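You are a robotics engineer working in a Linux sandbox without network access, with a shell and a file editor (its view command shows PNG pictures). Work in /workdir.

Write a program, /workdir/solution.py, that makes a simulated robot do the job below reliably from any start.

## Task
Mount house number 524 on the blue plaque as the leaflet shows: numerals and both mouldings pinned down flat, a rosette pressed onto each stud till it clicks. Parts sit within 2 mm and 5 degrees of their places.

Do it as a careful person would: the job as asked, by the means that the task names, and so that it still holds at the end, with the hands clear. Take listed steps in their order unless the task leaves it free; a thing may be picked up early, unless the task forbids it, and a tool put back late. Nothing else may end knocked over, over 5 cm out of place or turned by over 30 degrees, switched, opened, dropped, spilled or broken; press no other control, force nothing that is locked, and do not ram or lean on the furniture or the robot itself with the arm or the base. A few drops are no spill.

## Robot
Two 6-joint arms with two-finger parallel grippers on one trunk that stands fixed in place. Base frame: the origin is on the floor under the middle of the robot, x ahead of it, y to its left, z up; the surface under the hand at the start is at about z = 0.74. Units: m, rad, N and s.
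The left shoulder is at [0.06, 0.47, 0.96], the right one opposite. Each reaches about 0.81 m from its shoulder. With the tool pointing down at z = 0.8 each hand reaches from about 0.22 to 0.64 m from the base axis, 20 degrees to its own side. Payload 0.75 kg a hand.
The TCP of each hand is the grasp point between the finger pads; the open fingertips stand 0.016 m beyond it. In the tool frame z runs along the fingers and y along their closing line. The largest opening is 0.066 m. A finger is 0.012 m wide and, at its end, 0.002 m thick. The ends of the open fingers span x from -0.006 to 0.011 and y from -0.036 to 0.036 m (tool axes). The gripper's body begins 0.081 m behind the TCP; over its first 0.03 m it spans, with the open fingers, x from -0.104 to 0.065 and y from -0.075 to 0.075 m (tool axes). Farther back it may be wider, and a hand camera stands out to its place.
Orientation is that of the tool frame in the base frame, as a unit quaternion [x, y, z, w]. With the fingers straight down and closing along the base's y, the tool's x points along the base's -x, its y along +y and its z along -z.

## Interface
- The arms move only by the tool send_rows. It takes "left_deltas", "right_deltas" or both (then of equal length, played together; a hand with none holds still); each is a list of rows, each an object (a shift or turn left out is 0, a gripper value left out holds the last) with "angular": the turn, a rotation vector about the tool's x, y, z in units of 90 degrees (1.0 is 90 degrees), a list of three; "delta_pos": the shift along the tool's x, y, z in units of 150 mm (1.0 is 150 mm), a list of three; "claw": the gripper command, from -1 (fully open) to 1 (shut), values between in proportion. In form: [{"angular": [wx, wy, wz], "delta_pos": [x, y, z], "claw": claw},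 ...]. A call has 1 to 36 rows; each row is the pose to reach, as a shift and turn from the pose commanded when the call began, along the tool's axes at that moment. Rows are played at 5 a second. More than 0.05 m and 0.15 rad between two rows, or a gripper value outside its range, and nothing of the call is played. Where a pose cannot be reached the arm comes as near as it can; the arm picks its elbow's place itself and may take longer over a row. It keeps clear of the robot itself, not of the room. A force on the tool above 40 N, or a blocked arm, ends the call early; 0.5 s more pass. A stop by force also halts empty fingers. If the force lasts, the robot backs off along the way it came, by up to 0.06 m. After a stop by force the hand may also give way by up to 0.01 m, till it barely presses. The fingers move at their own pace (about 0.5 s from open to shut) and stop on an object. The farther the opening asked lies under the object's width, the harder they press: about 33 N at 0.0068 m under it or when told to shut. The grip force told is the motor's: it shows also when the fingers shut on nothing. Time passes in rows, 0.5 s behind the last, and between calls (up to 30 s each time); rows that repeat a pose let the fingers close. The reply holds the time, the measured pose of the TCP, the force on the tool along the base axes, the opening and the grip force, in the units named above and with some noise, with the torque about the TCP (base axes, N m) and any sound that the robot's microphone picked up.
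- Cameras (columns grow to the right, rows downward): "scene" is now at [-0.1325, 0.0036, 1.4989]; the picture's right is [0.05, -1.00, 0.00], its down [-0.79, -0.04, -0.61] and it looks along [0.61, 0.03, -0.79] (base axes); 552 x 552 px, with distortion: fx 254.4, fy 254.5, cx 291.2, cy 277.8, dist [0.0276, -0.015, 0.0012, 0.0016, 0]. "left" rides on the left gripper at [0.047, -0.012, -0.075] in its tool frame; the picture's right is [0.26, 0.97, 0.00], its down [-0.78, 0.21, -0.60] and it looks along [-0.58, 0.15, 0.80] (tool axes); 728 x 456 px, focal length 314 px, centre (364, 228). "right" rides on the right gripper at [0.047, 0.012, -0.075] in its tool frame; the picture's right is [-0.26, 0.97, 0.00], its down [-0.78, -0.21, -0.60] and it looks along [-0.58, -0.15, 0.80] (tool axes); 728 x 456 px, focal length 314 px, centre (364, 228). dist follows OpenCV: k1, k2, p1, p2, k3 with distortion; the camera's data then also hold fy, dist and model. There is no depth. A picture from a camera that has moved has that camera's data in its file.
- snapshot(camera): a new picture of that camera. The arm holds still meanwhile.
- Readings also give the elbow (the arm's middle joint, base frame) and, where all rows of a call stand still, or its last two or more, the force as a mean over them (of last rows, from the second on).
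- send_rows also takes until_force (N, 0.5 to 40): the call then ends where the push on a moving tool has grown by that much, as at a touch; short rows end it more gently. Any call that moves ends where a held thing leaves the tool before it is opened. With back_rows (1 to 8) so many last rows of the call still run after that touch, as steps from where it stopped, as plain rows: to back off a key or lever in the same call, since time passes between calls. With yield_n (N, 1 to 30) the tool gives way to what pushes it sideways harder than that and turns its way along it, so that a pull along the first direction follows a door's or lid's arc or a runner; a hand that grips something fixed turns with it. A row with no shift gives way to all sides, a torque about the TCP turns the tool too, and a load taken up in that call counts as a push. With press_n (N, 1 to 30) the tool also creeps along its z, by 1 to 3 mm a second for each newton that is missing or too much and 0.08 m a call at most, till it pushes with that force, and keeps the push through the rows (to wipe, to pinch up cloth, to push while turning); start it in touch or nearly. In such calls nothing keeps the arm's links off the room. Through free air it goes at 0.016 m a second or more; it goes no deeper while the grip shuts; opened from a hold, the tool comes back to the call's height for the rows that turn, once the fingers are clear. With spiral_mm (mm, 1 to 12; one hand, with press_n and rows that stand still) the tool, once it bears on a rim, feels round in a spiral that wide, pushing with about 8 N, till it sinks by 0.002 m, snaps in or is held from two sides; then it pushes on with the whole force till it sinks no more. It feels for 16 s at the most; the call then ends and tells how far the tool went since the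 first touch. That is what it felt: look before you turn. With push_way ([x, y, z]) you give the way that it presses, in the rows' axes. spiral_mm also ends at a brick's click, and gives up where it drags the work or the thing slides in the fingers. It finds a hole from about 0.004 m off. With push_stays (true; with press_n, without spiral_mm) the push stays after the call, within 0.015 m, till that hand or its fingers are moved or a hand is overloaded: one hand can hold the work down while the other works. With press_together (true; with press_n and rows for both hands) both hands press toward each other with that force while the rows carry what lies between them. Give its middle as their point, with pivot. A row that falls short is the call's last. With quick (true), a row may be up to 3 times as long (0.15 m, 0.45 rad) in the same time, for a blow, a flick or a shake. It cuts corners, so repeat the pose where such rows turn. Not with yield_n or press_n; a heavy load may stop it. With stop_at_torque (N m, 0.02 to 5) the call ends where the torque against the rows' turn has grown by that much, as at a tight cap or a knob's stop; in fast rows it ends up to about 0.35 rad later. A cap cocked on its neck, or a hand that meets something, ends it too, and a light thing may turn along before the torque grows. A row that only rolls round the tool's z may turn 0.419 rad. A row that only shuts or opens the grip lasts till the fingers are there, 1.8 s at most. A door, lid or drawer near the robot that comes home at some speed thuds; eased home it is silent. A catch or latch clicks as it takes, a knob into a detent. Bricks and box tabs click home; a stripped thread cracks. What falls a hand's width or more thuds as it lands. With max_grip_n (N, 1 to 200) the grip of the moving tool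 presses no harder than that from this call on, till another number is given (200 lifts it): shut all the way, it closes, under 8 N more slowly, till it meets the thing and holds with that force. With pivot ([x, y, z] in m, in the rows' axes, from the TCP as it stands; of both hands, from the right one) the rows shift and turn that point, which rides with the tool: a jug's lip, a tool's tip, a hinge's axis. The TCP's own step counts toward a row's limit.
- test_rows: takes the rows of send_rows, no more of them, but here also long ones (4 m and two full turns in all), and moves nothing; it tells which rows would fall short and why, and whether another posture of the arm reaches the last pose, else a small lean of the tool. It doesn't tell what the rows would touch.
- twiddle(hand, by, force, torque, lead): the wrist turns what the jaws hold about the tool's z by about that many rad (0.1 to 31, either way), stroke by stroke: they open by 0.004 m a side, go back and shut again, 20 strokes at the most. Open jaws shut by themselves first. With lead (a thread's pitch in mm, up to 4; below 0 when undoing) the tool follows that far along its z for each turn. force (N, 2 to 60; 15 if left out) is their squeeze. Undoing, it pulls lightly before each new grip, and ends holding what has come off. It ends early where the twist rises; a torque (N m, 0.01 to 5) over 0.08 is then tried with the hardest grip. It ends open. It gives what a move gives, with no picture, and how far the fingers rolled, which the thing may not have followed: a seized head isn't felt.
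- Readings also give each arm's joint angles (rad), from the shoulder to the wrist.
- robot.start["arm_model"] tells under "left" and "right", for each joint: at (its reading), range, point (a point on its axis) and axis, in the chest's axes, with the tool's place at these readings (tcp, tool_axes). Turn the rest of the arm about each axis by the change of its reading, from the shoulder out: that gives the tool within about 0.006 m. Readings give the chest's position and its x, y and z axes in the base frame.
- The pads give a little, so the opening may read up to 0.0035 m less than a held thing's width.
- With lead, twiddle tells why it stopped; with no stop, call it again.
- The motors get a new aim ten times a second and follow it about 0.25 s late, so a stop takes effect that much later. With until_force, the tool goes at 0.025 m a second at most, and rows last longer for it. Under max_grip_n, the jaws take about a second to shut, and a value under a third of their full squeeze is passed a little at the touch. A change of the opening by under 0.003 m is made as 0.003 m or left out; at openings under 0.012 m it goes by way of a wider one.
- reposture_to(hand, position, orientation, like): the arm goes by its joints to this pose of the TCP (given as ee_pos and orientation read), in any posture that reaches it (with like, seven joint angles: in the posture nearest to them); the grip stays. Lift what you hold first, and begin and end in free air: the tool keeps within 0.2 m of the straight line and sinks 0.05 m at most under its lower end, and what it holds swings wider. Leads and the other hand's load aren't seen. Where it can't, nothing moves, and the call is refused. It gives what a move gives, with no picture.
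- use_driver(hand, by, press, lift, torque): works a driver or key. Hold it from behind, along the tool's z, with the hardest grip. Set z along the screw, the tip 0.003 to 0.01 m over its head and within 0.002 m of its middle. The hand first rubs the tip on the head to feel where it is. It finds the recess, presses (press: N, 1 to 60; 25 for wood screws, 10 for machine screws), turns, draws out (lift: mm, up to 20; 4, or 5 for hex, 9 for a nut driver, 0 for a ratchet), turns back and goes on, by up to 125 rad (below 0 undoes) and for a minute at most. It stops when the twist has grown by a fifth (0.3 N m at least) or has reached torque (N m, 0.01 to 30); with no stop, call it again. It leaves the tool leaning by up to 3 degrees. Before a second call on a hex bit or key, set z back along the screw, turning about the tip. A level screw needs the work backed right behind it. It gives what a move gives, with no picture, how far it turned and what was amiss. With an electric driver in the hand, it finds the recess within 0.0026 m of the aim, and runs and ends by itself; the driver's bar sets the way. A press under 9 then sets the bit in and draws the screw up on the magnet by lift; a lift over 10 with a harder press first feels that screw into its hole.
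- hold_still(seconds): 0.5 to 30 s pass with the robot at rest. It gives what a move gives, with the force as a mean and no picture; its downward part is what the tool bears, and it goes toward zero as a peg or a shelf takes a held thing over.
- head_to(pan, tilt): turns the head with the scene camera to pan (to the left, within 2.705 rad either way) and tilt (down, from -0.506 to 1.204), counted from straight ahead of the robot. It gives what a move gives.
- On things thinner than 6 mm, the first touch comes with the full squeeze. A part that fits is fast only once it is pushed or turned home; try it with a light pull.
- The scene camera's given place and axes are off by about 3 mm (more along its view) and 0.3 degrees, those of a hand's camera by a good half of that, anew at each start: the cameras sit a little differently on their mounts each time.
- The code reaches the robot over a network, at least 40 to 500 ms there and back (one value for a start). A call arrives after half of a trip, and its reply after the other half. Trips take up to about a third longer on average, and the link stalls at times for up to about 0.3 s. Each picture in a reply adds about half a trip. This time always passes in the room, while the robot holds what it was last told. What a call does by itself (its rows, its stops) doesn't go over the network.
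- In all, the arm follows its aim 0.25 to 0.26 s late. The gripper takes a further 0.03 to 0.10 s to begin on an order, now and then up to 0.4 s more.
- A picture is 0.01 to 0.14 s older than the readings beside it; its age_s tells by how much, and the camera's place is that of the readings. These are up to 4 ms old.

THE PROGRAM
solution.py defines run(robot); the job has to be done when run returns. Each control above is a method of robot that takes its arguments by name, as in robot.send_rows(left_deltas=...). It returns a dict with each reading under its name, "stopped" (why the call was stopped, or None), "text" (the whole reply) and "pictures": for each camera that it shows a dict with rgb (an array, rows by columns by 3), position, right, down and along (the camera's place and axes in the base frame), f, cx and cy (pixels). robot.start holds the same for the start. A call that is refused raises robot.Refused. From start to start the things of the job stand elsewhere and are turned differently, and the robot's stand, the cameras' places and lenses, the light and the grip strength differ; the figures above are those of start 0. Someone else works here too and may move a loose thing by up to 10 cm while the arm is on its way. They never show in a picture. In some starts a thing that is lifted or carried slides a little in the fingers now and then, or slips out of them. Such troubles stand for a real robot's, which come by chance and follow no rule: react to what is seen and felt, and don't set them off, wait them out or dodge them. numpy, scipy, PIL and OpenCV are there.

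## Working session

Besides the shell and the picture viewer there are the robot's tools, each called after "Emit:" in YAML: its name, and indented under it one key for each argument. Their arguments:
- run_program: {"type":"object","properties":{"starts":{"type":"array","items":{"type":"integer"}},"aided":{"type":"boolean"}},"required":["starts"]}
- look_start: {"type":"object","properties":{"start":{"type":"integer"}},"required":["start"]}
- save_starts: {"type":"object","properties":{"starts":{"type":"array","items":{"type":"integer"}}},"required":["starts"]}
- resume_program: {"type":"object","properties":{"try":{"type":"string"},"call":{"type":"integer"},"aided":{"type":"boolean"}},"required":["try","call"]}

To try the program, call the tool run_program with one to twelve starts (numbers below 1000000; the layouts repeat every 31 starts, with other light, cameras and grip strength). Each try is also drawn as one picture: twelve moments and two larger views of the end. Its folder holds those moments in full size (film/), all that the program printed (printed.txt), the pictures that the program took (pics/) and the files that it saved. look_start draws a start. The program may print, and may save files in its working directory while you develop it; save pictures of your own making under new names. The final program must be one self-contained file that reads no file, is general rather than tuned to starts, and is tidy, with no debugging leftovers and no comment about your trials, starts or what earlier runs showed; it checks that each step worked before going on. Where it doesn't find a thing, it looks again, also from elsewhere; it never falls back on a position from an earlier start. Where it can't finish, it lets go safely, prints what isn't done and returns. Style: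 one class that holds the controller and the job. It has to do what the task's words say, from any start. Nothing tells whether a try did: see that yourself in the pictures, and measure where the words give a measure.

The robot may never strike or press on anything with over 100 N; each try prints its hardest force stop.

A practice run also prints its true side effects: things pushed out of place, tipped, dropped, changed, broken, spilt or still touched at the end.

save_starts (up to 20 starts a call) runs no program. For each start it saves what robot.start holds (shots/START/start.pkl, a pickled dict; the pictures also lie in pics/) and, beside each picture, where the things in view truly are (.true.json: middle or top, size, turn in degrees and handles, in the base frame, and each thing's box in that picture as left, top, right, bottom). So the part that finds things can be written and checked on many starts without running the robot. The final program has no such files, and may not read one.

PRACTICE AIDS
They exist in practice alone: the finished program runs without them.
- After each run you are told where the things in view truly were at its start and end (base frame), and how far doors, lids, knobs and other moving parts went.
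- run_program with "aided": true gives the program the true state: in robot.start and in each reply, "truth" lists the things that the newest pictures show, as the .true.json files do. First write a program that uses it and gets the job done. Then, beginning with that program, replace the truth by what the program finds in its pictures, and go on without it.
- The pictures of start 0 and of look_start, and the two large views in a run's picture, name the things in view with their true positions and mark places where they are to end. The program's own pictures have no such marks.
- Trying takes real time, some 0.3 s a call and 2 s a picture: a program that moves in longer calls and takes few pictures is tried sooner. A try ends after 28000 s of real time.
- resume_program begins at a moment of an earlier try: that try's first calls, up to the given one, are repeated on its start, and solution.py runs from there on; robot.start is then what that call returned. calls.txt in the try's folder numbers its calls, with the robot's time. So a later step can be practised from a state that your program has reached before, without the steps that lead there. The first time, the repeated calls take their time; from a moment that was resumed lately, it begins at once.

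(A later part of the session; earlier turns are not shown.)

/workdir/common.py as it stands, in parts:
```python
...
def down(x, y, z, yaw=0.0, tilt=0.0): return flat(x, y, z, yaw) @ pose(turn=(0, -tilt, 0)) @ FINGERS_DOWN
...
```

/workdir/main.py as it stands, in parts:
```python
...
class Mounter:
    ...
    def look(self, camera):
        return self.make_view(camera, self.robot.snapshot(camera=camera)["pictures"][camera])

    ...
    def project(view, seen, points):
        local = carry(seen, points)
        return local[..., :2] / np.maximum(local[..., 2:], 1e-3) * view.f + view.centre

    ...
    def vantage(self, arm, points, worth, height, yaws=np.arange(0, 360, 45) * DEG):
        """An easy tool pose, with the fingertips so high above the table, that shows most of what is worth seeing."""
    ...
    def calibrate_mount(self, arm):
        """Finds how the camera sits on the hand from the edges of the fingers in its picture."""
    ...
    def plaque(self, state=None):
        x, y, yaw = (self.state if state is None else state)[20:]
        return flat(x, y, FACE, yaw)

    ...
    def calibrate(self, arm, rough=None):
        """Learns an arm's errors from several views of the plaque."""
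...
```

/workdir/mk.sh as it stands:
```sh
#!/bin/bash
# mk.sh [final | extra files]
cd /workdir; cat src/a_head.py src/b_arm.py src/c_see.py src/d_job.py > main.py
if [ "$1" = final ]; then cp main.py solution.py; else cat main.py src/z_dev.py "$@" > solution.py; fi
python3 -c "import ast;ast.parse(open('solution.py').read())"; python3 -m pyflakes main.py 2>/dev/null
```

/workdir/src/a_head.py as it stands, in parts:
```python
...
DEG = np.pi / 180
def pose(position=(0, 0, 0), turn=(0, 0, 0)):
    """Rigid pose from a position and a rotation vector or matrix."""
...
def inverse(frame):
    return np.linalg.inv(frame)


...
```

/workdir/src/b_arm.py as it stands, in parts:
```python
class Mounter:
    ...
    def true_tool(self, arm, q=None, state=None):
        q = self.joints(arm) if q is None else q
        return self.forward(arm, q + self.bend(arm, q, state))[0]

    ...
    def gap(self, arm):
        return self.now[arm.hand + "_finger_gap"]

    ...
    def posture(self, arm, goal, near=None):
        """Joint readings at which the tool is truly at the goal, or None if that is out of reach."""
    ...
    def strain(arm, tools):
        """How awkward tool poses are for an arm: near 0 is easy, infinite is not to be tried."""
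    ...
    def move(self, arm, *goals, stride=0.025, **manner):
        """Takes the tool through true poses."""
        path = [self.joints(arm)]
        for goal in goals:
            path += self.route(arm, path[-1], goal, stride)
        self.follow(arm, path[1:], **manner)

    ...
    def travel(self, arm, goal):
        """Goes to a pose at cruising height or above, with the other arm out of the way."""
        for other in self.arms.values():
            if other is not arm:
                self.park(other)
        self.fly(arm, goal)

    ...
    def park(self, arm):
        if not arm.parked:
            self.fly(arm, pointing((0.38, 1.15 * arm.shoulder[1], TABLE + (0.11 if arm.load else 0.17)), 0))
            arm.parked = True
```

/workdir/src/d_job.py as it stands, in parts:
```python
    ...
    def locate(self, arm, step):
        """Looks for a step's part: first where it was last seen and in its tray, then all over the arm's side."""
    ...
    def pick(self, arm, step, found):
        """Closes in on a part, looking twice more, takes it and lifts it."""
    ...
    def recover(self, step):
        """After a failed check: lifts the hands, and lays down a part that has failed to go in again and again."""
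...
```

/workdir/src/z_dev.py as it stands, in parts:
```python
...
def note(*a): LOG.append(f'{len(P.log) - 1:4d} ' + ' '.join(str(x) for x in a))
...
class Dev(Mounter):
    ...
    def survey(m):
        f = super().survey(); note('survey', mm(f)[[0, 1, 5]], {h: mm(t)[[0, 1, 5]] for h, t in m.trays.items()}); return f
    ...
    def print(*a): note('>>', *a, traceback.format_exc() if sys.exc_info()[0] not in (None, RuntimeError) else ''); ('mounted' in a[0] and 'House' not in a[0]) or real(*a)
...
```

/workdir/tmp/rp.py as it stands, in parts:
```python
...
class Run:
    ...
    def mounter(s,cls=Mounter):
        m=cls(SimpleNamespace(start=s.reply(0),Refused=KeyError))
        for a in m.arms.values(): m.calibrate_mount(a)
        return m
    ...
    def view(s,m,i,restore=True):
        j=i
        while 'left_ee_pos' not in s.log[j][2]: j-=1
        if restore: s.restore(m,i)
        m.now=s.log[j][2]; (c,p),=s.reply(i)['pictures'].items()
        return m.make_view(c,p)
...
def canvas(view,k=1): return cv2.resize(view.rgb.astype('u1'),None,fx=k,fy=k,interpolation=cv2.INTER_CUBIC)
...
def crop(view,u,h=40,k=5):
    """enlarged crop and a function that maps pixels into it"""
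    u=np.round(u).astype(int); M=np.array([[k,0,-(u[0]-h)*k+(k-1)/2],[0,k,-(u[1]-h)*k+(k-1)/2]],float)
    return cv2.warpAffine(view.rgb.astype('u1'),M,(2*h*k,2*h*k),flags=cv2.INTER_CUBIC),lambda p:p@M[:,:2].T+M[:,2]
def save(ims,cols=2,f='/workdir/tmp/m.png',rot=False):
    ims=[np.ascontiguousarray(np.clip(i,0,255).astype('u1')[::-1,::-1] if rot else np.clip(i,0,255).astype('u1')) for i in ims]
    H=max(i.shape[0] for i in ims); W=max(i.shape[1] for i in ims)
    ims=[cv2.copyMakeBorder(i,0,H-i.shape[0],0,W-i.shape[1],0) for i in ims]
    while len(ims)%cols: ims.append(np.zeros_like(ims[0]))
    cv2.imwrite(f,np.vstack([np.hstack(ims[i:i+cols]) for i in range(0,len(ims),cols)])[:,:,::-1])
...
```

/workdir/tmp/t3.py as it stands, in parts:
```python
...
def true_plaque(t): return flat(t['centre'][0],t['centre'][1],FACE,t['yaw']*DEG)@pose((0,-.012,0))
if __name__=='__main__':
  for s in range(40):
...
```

View /workdir/tmp/m.png

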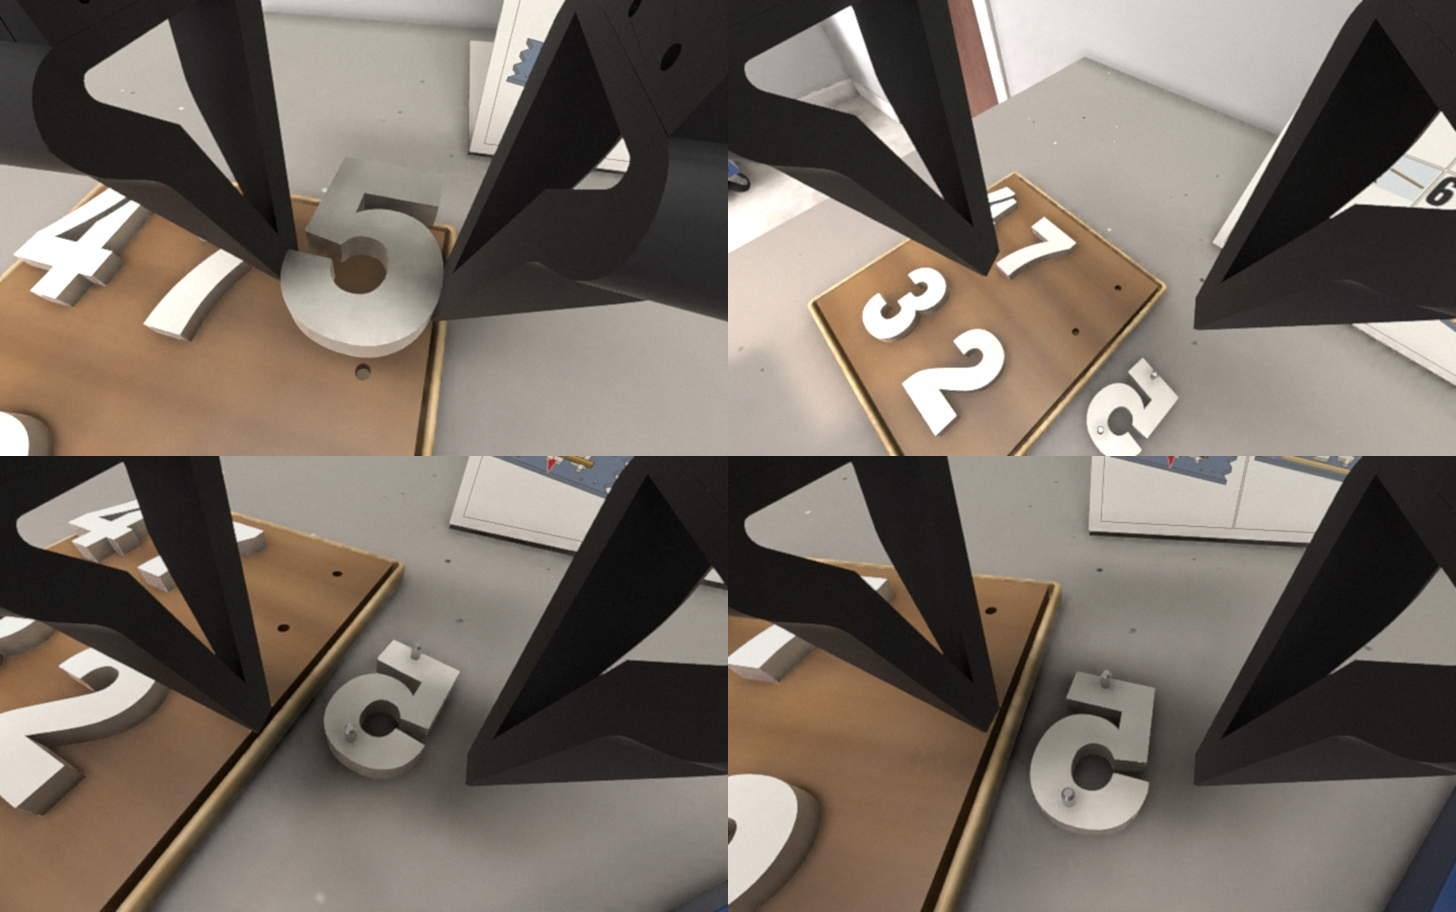

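```bash
cd /workdir
grep -B7 -A3 "grip missed" runs/029_start21/notes.txt | cut -c1-170; echo; for s in 17 20; do grep -B6 -A5 "no longer" runs/029_start$s/notes.txt | cut -c1-170; done;  grep -B6 -A5 "no longer" runs/028_start30/notes.txt | cut -c1-170
```

```text
 236 grip lean 16 strain 0.64 1.12
 239   refine pick sup 0.00 n 0 sides [0 0 0 0] [ 648.7 -439.9  755.5   -0.    -0.     0. ] d [ 0. -0. -0.  0. -0. -0.]
 239   spot sup 1.00 n 94 sides [28 24 33 33] [ 656.  -400.4  755.2   -0.     0.    22. ]
 239 grip lean 16 strain 1.03 1.12
 243   refine pick sup 0.99 n 89 sides [24 24 33 32] [ 655.8 -400.3  755.5    0.1    0.    -8. ] d [-0.2  0.1  0.3  0.1  0.  -0. ]
 246   refine pick sup 0.97 n 90 sides [27 24 33 30] [ 655.8 -400.4  755.5    0.1    0.    -8.2] d [ 0.  -0.1 -0.   0.1  0.  -0.1]
 248     sink [3.1 0.2 8.3] [3.6 0.3 8. ]
 249 >> upper left rosette: the grip missed the part; trying again 
 249 recover
 254   spot sup 0.93 n 84 sides [27 33 24 24] [ 593.2 -446.7  754.3    0.    -0.    21.8]
 254 grip lean 16 strain 0.64 1.12
--
 325 >> lower left rosette: mounted 
 325 ===== upper right rosette t 650.8
 327   spot sup 0.79 n 72 sides [23 31 14 33] [ 659.7 -394.9  755.2   -0.    -0.    21.9]
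 327 grip lean 16 strain 1.31 0.64
 330   refine pick sup 0.81 n 73 sides [23 33 16 33] [ 660.6 -393.7  755.2    0.    -0.    21.8] d [ 1.3  0.8 -0.1  0.  -0.  -0.1]
 333   refine pick sup 0.78 n 73 sides [25 33 16 30] [ 660.3 -393.4  755.3    0.1   -0.1   21.7] d [-0.2  0.3  0.1  0.  -0.  -0.1]
 335     sink [1.8 0.1 8.2] [5.3 0.9 8. ]
 336 >> upper right rosette: the grip missed the part; trying again 
 336 recover
 341   spot sup 1.00 n 90 sides [33 33 24 24] [ 540.6 -455.5  754.2   -0.     0.    21.9]
 341 grip lean 0 strain 0.0 0.0
--
 377 >> upper right rosette: mounted 
 377 ===== lower right rosette t 741.3
 379   spot sup 0.76 n 69 sides [23 28 15 29] [ 665.7 -391.9  755.2   -0.     0.    21.9]
 379 grip lean 16 strain 1.92 0.8
 382   refine pick sup 0.80 n 74 sides [23 32 14 34] [ 666.1 -390.6  755.3    0.    -0.    21.9] d [ 0.9  1.1  0.1  0.  -0.1 -0. ]
 385   refine pick sup 0.81 n 75 sides [24 33 15 34] [ 666.1 -390.6  755.5    0.1   -0.    21.8] d [ 0.  -0.   0.2  0.   0.  -0.1]
 387     sink [4.6 1.  8.3] [4.5 0.8 8. ]
 388 >> lower right rosette: the grip missed the part; trying again 
 388 recover
 393   spot sup 0.81 n 73 sides [29 31  7 24] [ 670.6 -391.3  751.6    0.    -0.    21.8]
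 393 grip lean 24 strain 1.68 1.59

 192 >> upper moulding: mounted 
 192 ===== lower right rosette t 346.1
 194   spot sup 1.00 n 93 sides [27 24 33 33] [ 628.5 -448.1  754.2   -0.    -0.    -0. ]
 194 grip lean 8 strain 0.16 0.26
 197   refine pick sup 0.00 n 0 sides [0 0 0 0] [ 628.5 -448.1  754.2   -0.    -0.    -0. ] d [ 0. -0.  0.  0. -0. -0.]
 197   spot None
 197 >> lower right rosette: the part is no longer where it was; trying again 
 197 recover
 201   spot sup 1.00 n 90 sides [33 33 24 24] [ 573.6 -457.6  753.4   -0.    -0.    21.8]
 201 grip lean 8 strain 0.18 0.26
 204   refine pick sup 1.00 n 90 sides [33 33 24 24] [ 572.9 -456.   753.2    0.     0.    21.8] d [-0.1  1.8 -0.2  0.   0.  -0. ]
 207   refine pick sup 0.99 n 89 sides [33 32 24 24] [ 572.8 -455.8  753.7    0.    -0.    21.8] d [-0.   0.3  0.5  0.  -0.  -0. ]
 222 >> upper moulding: mounted 
 222 ===== lower right rosette t 396.5
 224   spot sup 1.00 n 92 sides [23 24 33 34] [ 664.5 -430.7  754.6   -0.    -0.    21.8]
 224 grip lean 24 strain 1.47 1.49
 227   refine pick sup 0.00 n 0 sides [0 0 0 0] [ 664.5 -430.7  754.6   -0.    -0.    21.8] d [ 0. -0.  0.  0.  0.  0.]
 227   spot None
 227 >> lower right rosette: the part is no longer where it was; trying again 
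 227 recover
 231   spot sup 1.00 n 90 sides [24 33 33 33] [ 602.7 -362.6  752.8   -0.    -0.    21.8]
 231 drag left [ 0.14  -0.046] [-0.028 -0.028] expect [373.4 -73.8 122.9]
 235   plaque l rings 0 sup 0.85 n 474 d [-0.7 -0.7 -1.1  0.1 -0.2 -0.1] at [389.1 -48.7 117.4]
 237     creep err [-1.4  0.3  1.6] F 8.8
 223 >> lower moulding: mounted 
 223 ===== upper left rosette t 470.0
 225   spot sup 1.00 n 91 sides [22 24 33 34] [ 711.7 -434.1  754.9   -0.    -0.    -0. ]
 225 grip lean 32 strain 3.77 2.55
 228   refine pick sup 0.00 n 0 sides [0 0 0 0] [ 711.7 -434.1  754.9   -0.    -0.    -0. ] d [-0.  0.  0. -0. -0.  0.]
 228   spot None
 228 >> upper left rosette: the part is no longer where it was; trying again 
 228 recover
 232   spot sup 0.98 n 88 sides [24 24 33 31] [ 667.9 -365.3  754.7   -0.    -0.    21.8]
 232 grip lean 24 strain 1.57 1.43
 235   refine pick sup 0.92 n 84 sides [20 29 33 29] [ 668.  -364.6  756.4   -0.     0.    21.9] d [ 0.3  0.5  1.7 -0.   0.   0.1]
 238   refine pick sup 0.97 n 87 sides [22 31 33 30] [ 668.  -364.6  756.4   -0.1    0.    22. ] d [-0.1  0.  -0.1 -0.   0.   0.1]
```

```bash
cd /workdir; for s in 029_start20 029_start22 028_start13 028_start30; do echo "-- $s"; grep -B3 -A9 "!!.*left the tool" runs/$s/notes.txt | grep -v "recover\|in step\|>>" | cut -c1-150; done
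```

```text
-- 029_start20
 172   refine pick sup 0.99 n 332 sides [  8   8 156 162] [ 567.4 -308.4  763.4   -0.     0.2    5.2] d [-3.2  1.6 -3.2  0.   0.2  0.1]
 175   refine pick sup 0.90 n 205 sides [  1   0  99 105] [ 567.4 -308.5  763.6   -0.     0.3    5.2] d [-0.  -0.1  0.2 -0.   0.   0.1]
 177     sink [4.2 0.7 2.8] [-2.7 -1.1 -2.8]
 179 !! ['stopped in row 10 (right hand): the held thing left the tool; the commanded pose is now the measured one']
 184   spot sup 0.86 n 271 sides [  7   0 152 112] [ 570.1 -309.5  761.5   -0.    -0.     5.4]
 184 grip lean 0 strain 0.0 0.05
 187   refine pick sup 0.97 n 327 sides [  8   8 156 157] [ 567.4 -309.   763.2   -0.     0.1    5.4] d [-2.6  0.7  1.6  0.   0.1 -0. ]
 190   refine pick sup 0.87 n 200 sides [  0   0  91 109] [ 567.4 -309.1  763.3   -0.1    0.1    5.4] d [-0.  -0.1  0.1 -0.   0.  -0. ]
 191     sink [-0.7 -0.1  0.2] [-0.7 -0.1  0.2]
 193 !! ['stopped in row 9 (right hand): the held thing left the tool; the commanded pose is now the measured one']
 198   spot sup 0.87 n 281 sides [  8   1 147 125] [ 576.7 -309.1  762.8   -0.1   -0.1    5.5]
 198 grip lean 0 strain 0.0 0.05
 201   refine pick sup 0.93 n 311 sides [  8   0 150 155] [ 574.8 -308.8  760.3    0.1    0.4    5.4] d [-1.9  0.4 -2.4  0.2  0.5 -0.1]
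 201   spot sup 0.98 n 329 sides [  8   8 159 156] [ 566.6 -309.3  763.1   -0.     0.1    5.4]
 204   refine pick sup 0.89 n 203 sides [  1   0  93 109] [ 566.5 -309.5  763.3   -0.     0.1    5.4] d [-0.  -0.2  0.2 -0.   0.  -0. ]
 205     sink [-0.5  0.5  1.1] [-0.5  0.5  1.1]
-- 029_start22
 161   refine pick sup 0.98 n 329 sides [  8   8 160 155] [ 590.  -366.8  762.9    0.     0.2    0.8] d [ 1.1  1.4 -3.9  0.   0.3  0.2]
 164   refine pick sup 0.93 n 217 sides [  8   0 101 108] [ 590.2 -367.5  763.1   -0.1    0.1    0.7] d [ 0.1 -0.6  0.3 -0.1 -0.1 -0.1]
 166     sink [2.8 0.7 3.6] [-4.4 -1.  -3.2]
 168 !! ['stopped in row 10 (right hand): the held thing left the tool; the commanded pose is now the measured one']
 173   spot sup 0.92 n 311 sides [  9  14 158 132] [ 590.6 -367.9  763.    -0.     0.1    0.6]
 173 grip lean 0 strain 0.0 0.0
 176   refine pick sup 0.99 n 332 sides [  8   8 158 160] [ 589.7 -366.6  762.6    0.     0.2    0.9] d [-0.9  1.3 -0.4  0.   0.1  0.3]
 179   refine pick sup 0.87 n 203 sides [  7   0  89 107] [ 589.8 -367.6  763.1   -0.1    0.     0.8] d [ 0.1 -1.   0.4 -0.1 -0.1 -0.1]
 180     sink [-1.3  0.1 -0.6] [-1.3  0.1 -0.6]
 183   load sup 0.98 [ 8  0 62 98] [-1.5  0.2 -1.1 -0.   0.4  0.1] gap 0.0112
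-- 028_start13
 149   refine pick sup 0.93 n 311 sides [  8   8 147 150] [ 554.  -382.1  764.3   -0.     0.1   10.2] d [ 0.2 -1.1 -2.3 -0.   0.1  0.2]
 152   refine pick sup 0.93 n 211 sides [  8   0  96 107] [ 554.3 -383.   765.    -0.1   -0.1   10.3] d [ 0.2 -1.   0.7 -0.1 -0.2  0.1]
 153     sink [-0.9  0.4 -0.9] [-0.9  0.4 -0.9]
 155 !! ['stopped in row 9 (right hand): the held thing left the tool; the commanded pose is now the measured one']
 160   spot sup 0.96 n 325 sides [  3  14 159 149] [ 554.5 -382.6  764.    -0.     0.    10.3]
 160 grip lean 0 strain 0.0 0.01
 163   refine pick sup 0.95 n 320 sides [  8   8 157 149] [ 554.2 -382.8  764.3    0.     0.2   10.4] d [-0.4 -0.1  0.3  0.   0.1  0.1]
 166   refine pick sup 0.94 n 215 sides [  7   0 103 105] [ 554.5 -383.6  765.    -0.    -0.    10.4] d [ 0.1 -0.8  0.7 -0.1 -0.2  0. ]
 167     sink [-0.6  0.1  0.8] [-0.6  0.1  0.8]
 170   load sup 0.98 [ 8  0 72 95] [-0.   0.1  0.8  0.   0.6  0.2] gap 0.011
-- 028_start30
  57   spot sup 0.68 n 139 sides [49 35 48 54] [552.4 277.8 770.5  -2.6  -0.9 -88. ]
  60   refine pick sup 0.97 n 187 sides [58 57 68 55] [555.9 277.3 765.2  -0.5  -0.8 -87.8] d [ 0.4  3.6 -5.2  1.3  1.4  0.2]
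  61     sink [ 1.1 -0.4  0.3] [ 1.1 -0.4  0.3]
  63 !! ['stopped in row 10 (left hand): the held thing left the tool; the commanded pose is now the measured one']
  68   spot sup 0.84 n 171 sides [60 61 67 38] [563.9 281.1 767.4  -9.9 -12.4 -84.2]
  68 grip lean 0 strain 0.52 0.19
  71   refine pick sup 0.81 n 165 sides [55 47 51 66] [559.9 282.1 774.5 -15.3 -15.3 -84.2] d [ 0.5 -3.8  7.2 -1.9 -5.3 -0.1]
  74   refine pick sup 1.00 n 193 sides [58 57 68 61] [561.1 281.4 771.8 -14.  -15.5 -84.2] d [-0.2  1.2 -2.7  1.   0.6 -0.1]
  75     sink [1.6 2.5 0.9] [1.6 2.5 0.9]
  78   load sup 0.88 [43 47 68 29] [ 2.7 -0.3  0.8  0.  -0.  -1.1] gap 0.0449
```

```bash
cd /workdir; python3 - <<'E'
import pickle,numpy as np
s=pickle.load(open('shots/2/start.pkl','rb'))
for h in('left','right'):
    m=s['arm_model'][h]
    for k in m: print(h,k,np.round(m[k],3).tolist())
E
cat tmp/ed.py; python3 -c "
import json,glob
print(json.load(open(glob.glob('/workdir/shots/2/pics/*right.true.json')[0])))" | cut -c1-900
```

```text
left at [1.056, 0.278, 0.0, 1.173, 0.0, 1.707, 1.051]
left range [[-3.054, 3.054], [-1.815, 1.222], [0.0, 0.0], [0.035, 3.107], [-3.054, 3.054], [-1.833, 2.199], [-3.054, 3.054]]
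left point [[0.06, 0.47, -0.048], [0.06, 0.47, 0.0], [0.06, 0.47, 0.0], [0.129, 0.348, 0.272], [0.226, 0.176, 0.296], [0.275, 0.089, 0.308], [0.274, 0.091, 0.203]]
left axis [[0.0, 0.0, -1.0], [0.87, 0.492, 0.0], [0.0, 0.0, 0.0], [0.87, 0.492, 0.0], [-0.489, 0.864, -0.119], [0.87, 0.492, -0.0], [0.008, -0.014, 1.0]]
def sub(f,a,b,n=1):
    f='/workdir/src/'+{'a':'a_head','b':'b_arm','c':'c_see','d':'d_job','z':'z_dev'}[f]+'.py'
    s=open(f).read(); assert s.count(a)>=1,(f,a); assert n==0 or s.count(a)==n,(f,a,s.count(a)); open(f,'w').write(s.replace(a,b))
def func(f,name,new):
    """replace a method (or add new text in its place)"""
    import re
    f='/workdir/src/'+{'a':'a_head','b':'b_arm','c':'c_see','d':'d_job','z':'z_dev'}[f]+'.py'
    s=open(f).read(); m=re.search(r'(    @staticmethod\n)?    def '+name+r'\(.*?(?=\n    (def |@|# ---)|\n\ndef |\Z)',s,re.S); assert m,name
    open(f,'w').write(s[:m.start()]+(new.strip('\n')+'\n' if new.strip() else '')+s[m.end()+(0 if new.strip() else 1):])
{'time_s': 0.0, 'things': [{'name': 'blue house plaque', 'centre': [0.441, 0.062, 0.752], 'size': [0.38, 0.154, 0.024], 'yaw': 144.0, 'tilt': 0, 'foot_top_z': [0.74, 0.764], 'box': [539, 0, 728, 139]}, {'name': 'numeral five', 'centre': [0.571, 0.343, 0.755], 'size': [0.047, 0.068, 0.02], 'yaw': -93.0, 'tilt': 0, 'foot_top_z': [0.745, 0.765]}, {'name': 'numeral two', 'centre': [0.463, 0.385, 0.755], 'size': [0.047, 0.068, 0.02], 'yaw': -93.0, 'tilt': 0, 'foot_top_z': [0.745, 0.765]}, {'name': 'numeral four', 'centre': [0.58, 0.499, 0.755], 'size': [0.047, 0.068, 0.02], 'yaw': -93.0, 'tilt': 0, 'foot_top_z': [0.745, 0.765]}, {'name': 'gold moulding', 'centre': [0.567, -0.208, 0.755], 'size': [0.23, 0.012, 0.02], 'yaw': -5.0, 'tilt': 0, 'foot_top_z': [0.745, 0.765], 'box': [407,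 125, 418, 275]}, {'name': 'gold moulding', 'centre': [0.561, -0.263, 0.755], 'size': [0.23, 0.012, 0.02], 'yaw':Traceback (most recent call last):
  File "<stdin>", line 5, in <module>
    return _wrapfunc(a, 'round', decimals=decimals, out=out)
    return _wrapit(obj, method, *args, **kwds)
    result = getattr(arr, method)(*args, **kwds)
numpy._core._exceptions._UFuncOutputCastingError: Cannot cast ufunc 'multiply' output from dtype('float64') to dtype('bool') with casting rule 'same_kind'
```

```bash
cd /workdir; cat > expJ.py <<'E'

class Ex(Dev):
    """drops every part on its way to the plaque, then photographs them"""
    def choose_grip(m, arm, step, lying):
        t = step.part.grips; m.g = t[m.strain(arm, lying @ t).argmin()]; return m.g
    def work(m):
        rng = np.random.default_rng(int(m.now['left_ee_pos'][0] * 1e4))
        for arm in m.arms.values(): m.calibrate_mount(arm)
        m.calibrate(m.arms['left'], m.survey()); m.calibrate(m.arms['right'])
        for i, step in enumerate(m.steps):
            m.cur = i; arm = m.arms[step.part.hand]
            try:
                f = m.locate(arm, step)
                for _ in range(2):
                    f = m.pick(arm, step, f)
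                    if arm.load: break
                here = m.true_tool(arm); to = m.plaque()[:3, 3] - here[:3, 3] + rng.normal(0, .05, 3); to[2] = 0
                share = rng.uniform(0.1, 0.7)
                while m.posture(arm, pose(to * (share + .2)) @ here) is None: share -= .05
                m.move(arm, pose(to * share) @ here)
                arm.load = None
                m.move(arm, pose(to * (share + .2)) @ here, opening=min(m.gap(arm) + 0.008, 0.066))
            except m.troubles as e:
                note('trouble', e); arm.load = None; m.recover(step)
        for arm in m.arms.values(): m.park(arm)
        m.look('scene'); things = list(P.truth); note('PHOTOS')
        for t in things:
            if t['name'].startswith(('gold', 'numeral f', 'numeral tw')):
                real = __builtins__['print'] if isinstance(__builtins__, dict) else __builtins__.print
                real(t['name'], t['centre'], t['yaw'], t['tilt'])
                c = np.array(t['centre']); arm = m.arms['left' if t['name'][0] == 'n' else 'right']
                pts = c + np.outer([-1, 0, 1], [np.cos(t['yaw'] * DEG), np.sin(t['yaw'] * DEG), 0]) * t['size'][0] * .6
                for h in (0.15, 0.06):
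                    try: m.travel(arm, m.vantage(arm, pts, np.ones(3), h, np.array([-25, 0, 25, 60, -60]) * DEG)); m.look(arm.hand); note('photo', t['name'], t['centre'], t['yaw'], t['tilt'])
                    except m.troubles as e: note('trouble', e)
E
./mk.sh expJ.py; echo ok
```

```text
ok
```

Emit:
run_program:
  starts: [6,15,17]
  aided: true

```text
start 6: the program ran to its end; ended at 308 s after 200 calls; force stops 0; side effects: none; picture: runs/030_start6/film.png
truly, at the start (base frame, m): blue house plaque middle [0.445, 0.036, 0.752], turned 66.0 degrees; numeral five middle [0.564, 0.309, 0.755], turned -90.0 degrees; numeral two middle [0.454, 0.345, 0.755], turned -90.0 degrees; numeral four middle [0.564, 0.465, 0.755], turned -90.0 degrees; gold moulding middle [0.599, -0.258, 0.755], turned -6.0 degrees; gold moulding middle [0.593, -0.312, 0.755], turned -6.0 degrees; gold rosette middle [0.499, -0.378, 0.75], turned 84.0 degrees; gold rosette middle [0.557, -0.384, 0.75], turned 84.0 degrees; gold rosette middle [0.614, -0.39, 0.75], turned 84.0 degrees; gold rosette middle [0.672, -0.396, 0.75], turned 84.0 degrees; trim tray middle [0.592, -0.327, 0.747], turned -96.0 degrees; numeral tray middle [0.509, 0.387, 0.747], turned -90.0 degrees; numeral three middle [0.454, 0.429, 0.755], turned -90.0 degrees; numeral seven middle [0.564, 0.387, 0.755], turned -90.0 degrees
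truly, at the end (base frame, m): blue house plaque middle [0.445, 0.036, 0.752], turned 66.0 degrees; numeral five middle [0.53, 0.238, 0.762], turned 161.0 degrees; numeral two middle [0.443, 0.232, 0.759], turned 140.0 degrees; numeral four middle [0.54, 0.371, 0.769], turned -80.0 degrees; gold moulding middle [0.554, -0.176, 0.754], turned -6.0 degrees; gold moulding middle [0.528, -0.193, 0.75], turned -6.0 degrees; gold rosette middle [0.5, -0.383, 0.75], turned 83.0 degrees; gold rosette middle [0.558, -0.39, 0.75], turned 83.0 degrees; gold rosette middle [0.549, -0.189, 0.768], turned 82.0 degrees; gold rosette middle [0.608, -0.235, 0.75], turned 85.0 degrees; trim tray middle [0.594, -0.335, 0.747], turned -97.0 degrees; numeral three middle [0.454, 0.429, 0.755], turned -90.0 degrees; numeral tray middle [0.509, 0.387, 0.747], turned -90.0 degrees; numeral seven middle [0.564, 0.387, 0.755], turned -90.0 degrees; house number leaflet middle [0.807, 0.083, 0.873], turned -90.0 degrees; orange t-shirt middle [0.497, -0.59, 0.775], its own corners (two of the hem, then the upper outer ends) [[0.416, -0.585, 0.742], [0.492, -0.567, 0.741], [0.513, -0.688, 0.741], [0.436, -0.517, 0.743]], the middle of its top edge [0.589, -0.643, 0.742], 17% lying open
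numeral five [0.53, 0.238, 0.762] 161.0 90
numeral two [0.443, 0.232, 0.759] 140.0 155
numeral four [0.54, 0.371, 0.769] -80.0 12
gold moulding [0.554, -0.176, 0.754] -6.0 3
gold moulding [0.528, -0.193, 0.75] -6.0 0
gold rosette [0.5, -0.383, 0.75] 83.0 0
gold rosette [0.558, -0.39, 0.75] 83.0 0
gold rosette [0.549, -0.189, 0.768] 82.0 15
gold rosette [0.608, -0.235, 0.75] 85.0 0

start 15: the program ran to its end; ended at 334 s after 205 calls; force stops 0; side effects: none; picture: runs/030_start15/film.png
truly, at the start (base frame, m): blue house plaque middle [0.472, 0.12, 0.752], turned -161.0 degrees; numeral five middle [0.562, 0.361, 0.755], turned -97.0 degrees; numeral two middle [0.456, 0.409, 0.755], turned -97.0 degrees; numeral four middle [0.58, 0.516, 0.755], turned -97.0 degrees; gold moulding middle [0.579, -0.211, 0.755], turned 3.0 degrees; gold moulding middle [0.581, -0.266, 0.755], turned 3.0 degrees; gold rosette middle [0.498, -0.345, 0.75], turned 93.0 degrees; gold rosette middle [0.556, -0.343, 0.75], turned 93.0 degrees; gold rosette middle [0.614, -0.34, 0.75], turned 93.0 degrees; gold rosette middle [0.672, -0.337, 0.75], turned 93.0 degrees; trim tray middle [0.582, -0.281, 0.747], turned -87.0 degrees
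truly, at the end (base frame, m): blue house plaque middle [0.472, 0.12, 0.752], turned -161.0 degrees; numeral five middle [0.505, 0.217, 0.758], turned -98.0 degrees; numeral two middle [0.466, 0.247, 0.749], turned -43.0 degrees; numeral four middle [0.557, 0.467, 0.763], turned -93.0 degrees; gold moulding middle [0.521, -0.101, 0.746], turned 1.0 degrees; gold moulding middle [0.551, -0.18, 0.754], turned 3.0 degrees; gold rosette middle [0.481, -0.16, 0.746], turned 92.0 degrees; gold rosette middle [0.516, -0.137, 0.746], turned -93.0 degrees; gold rosette middle [0.552, -0.141, 0.746], turned -98.0 degrees; gold rosette middle [0.573, -0.075, 0.746], turned -76.0 degrees; trim tray middle [0.583, -0.283, 0.747], turned -87.0 degrees; numeral three middle [0.466, 0.492, 0.755], turned -97.0 degrees; numeral tray middle [0.516, 0.444, 0.747], turned -97.0 degrees; numeral seven middle [0.571, 0.438, 0.755], turned -97.0 degrees; house number leaflet middle [0.812, 0.08, 0.873], turned -88.0 degrees; orange t-shirt middle [0.497, -0.54, 0.775], its own corners (two of the hem, then the upper outer ends) [[0.417, -0.535, 0.742], [0.492, -0.517, 0.741], [0.514, -0.638, 0.741], [0.436, -0.467, 0.743]], the middle of its top edge [0.589, -0.592, 0.742], 17% lying open
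numeral five [0.505, 0.217, 0.758] -98.0 38
numeral two [0.466, 0.247, 0.749] -43.0 19
numeral four [0.557, 0.467, 0.763] -93.0 18
gold moulding [0.521, -0.101, 0.746] 1.0 90
gold moulding [0.551, -0.18, 0.754] 3.0 0
gold rosette [0.481, -0.16, 0.746] 92.0 0
gold rosette [0.516, -0.137, 0.746] -93.0 174
gold rosette [0.552, -0.141, 0.746] -98.0 174
gold rosette [0.573, -0.075, 0.746] -76.0 174

start 17: the program ran to its end; ended at 302 s after 189 calls; force stops 0; side effects: none; picture: runs/030_start17/film.png
truly, at the start (base frame, m): blue house plaque middle [0.496, -0.097, 0.752], turned 163.0 degrees; numeral five middle [0.531, 0.165, 0.755], turned -113.0 degrees; numeral two middle [0.444, 0.242, 0.755], turned -113.0 degrees; numeral four middle [0.593, 0.308, 0.755], turned -113.0 degrees; gold moulding middle [0.522, -0.33, 0.755], turned 10.0 degrees; gold moulding middle [0.531, -0.385, 0.755], turned 10.0 degrees; gold rosette middle [0.458, -0.473, 0.75], turned 100.0 degrees; gold rosette middle [0.516, -0.463, 0.75], turned 100.0 degrees; gold rosette middle [0.573, -0.454, 0.75], turned 100.0 degrees; gold rosette middle [0.63, -0.444, 0.75], turned 100.0 degrees; trim tray middle [0.534, -0.399, 0.747], turned -80.0 degrees; numeral tray middle [0.511, 0.258, 0.747], turned -113.0 degrees; numeral seven middle [0.562, 0.237, 0.755], turned -113.0 degrees; numeral three middle [0.477, 0.319, 0.755], turned -113.0 degrees; orange t-shirt middle [0.497, -0.69, 0.775], its own corners (two of the hem, then the upper outer ends) [[0.416, -0.685, 0.742], [0.492, -0.667, 0.741], [0.513, -0.788, 0.741], [0.436, -0.617, 0.743]], the middle of its top edge [0.589, -0.743, 0.742], 17% lying open
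truly, at the end (base frame, m): blue house plaque middle [0.496, -0.097, 0.752], turned 163.0 degrees; numeral five middle [0.522, 0.122, 0.751], turned -115.0 degrees; numeral two middle [0.482, 0.118, 0.751], turned -143.0 degrees; numeral four middle [0.575, 0.212, 0.766], turned -113.0 degrees; gold moulding middle [0.532, -0.192, 0.76], turned 20.0 degrees; gold moulding middle [0.506, -0.277, 0.746], turned 10.0 degrees; gold rosette middle [0.458, -0.474, 0.75], turned 100.0 degrees; gold rosette middle [0.515, -0.247, 0.746], turned 100.0 degrees; trim tray middle [0.534, -0.4, 0.747], turned -80.0 degrees; numeral three middle [0.477, 0.319, 0.755], turned -113.0 degrees; numeral tray middle [0.511, 0.258, 0.747], turned -113.0 degrees; numeral seven middle [0.562, 0.237, 0.755], turned -113.0 degrees; house number leaflet middle [0.828, 0.056, 0.873], turned -88.0 degrees; orange t-shirt middle [0.497, -0.69, 0.775], its own corners (two of the hem, then the upper outer ends) [[0.416, -0.685, 0.742], [0.492, -0.667, 0.741], [0.513, -0.788, 0.741], [0.436, -0.617, 0.743]], the middle of its top edge [0.589, -0.743, 0.742], 17% lying open
numeral five [0.522, 0.122, 0.751] -115.0 27
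numeral two [0.482, 0.118, 0.751] -143.0 27
numeral four [0.575, 0.212, 0.766] -113.0 0
gold moulding [0.532, -0.192, 0.76] 20.0 81
gold moulding [0.506, -0.277, 0.746] 10.0 90
gold rosette [0.458, -0.474, 0.75] 100.0 0
gold rosette [0.515, -0.247, 0.746] 100.0 0
```

```bash
cd /workdir/tmp; cat > t2.py <<'E'
from rp import *
import re
def photos(n,s):
    out=[]
    for l in open(f'/workdir/runs/{n:03d}_start{s}/notes.txt'):
        k=re.match(r' *(\d+) photo (.*) \[(.*)\] (\S+) (\S+)',l)
        if k: out.append((int(k[1]),k[2],np.array(eval(k[3])),float(k[4]),float(k[5])))
    return out
if __name__=='__main__':
    kind=sys.argv[1]; ims=[]
    for s in (6,15,17):
        r=Run(30,s); m=r.mounter()
        for j,(i,name,c,yaw,tilt) in enumerate(photos(30,s)):
            if kind in name and (j%2 or kind=='ros'):
                v=r.view(m,i); u=m.project(v,inverse(v.camera),c[None])[0]
                if kind=='mould': im=canvas(v)[::-1,::-1].copy()
                else: im=crop(v,u,*{'ros':(30,4),'num':(120,2)}[kind])[0][::-1,::-1].copy()
                cv2.putText(im,f'{s}/{i} t{tilt:.0f}',(4,14),0,.5,(255,0,0)); ims.append(im)
    save(ims,{'ros':6,'num':3,'mould':2}[kind])
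E
python3 t2.py num; cp m.png m1.png; python3 t2.py mould; cp m.png m2.png; python3 t2.py ros
```

```text
(no output)
```

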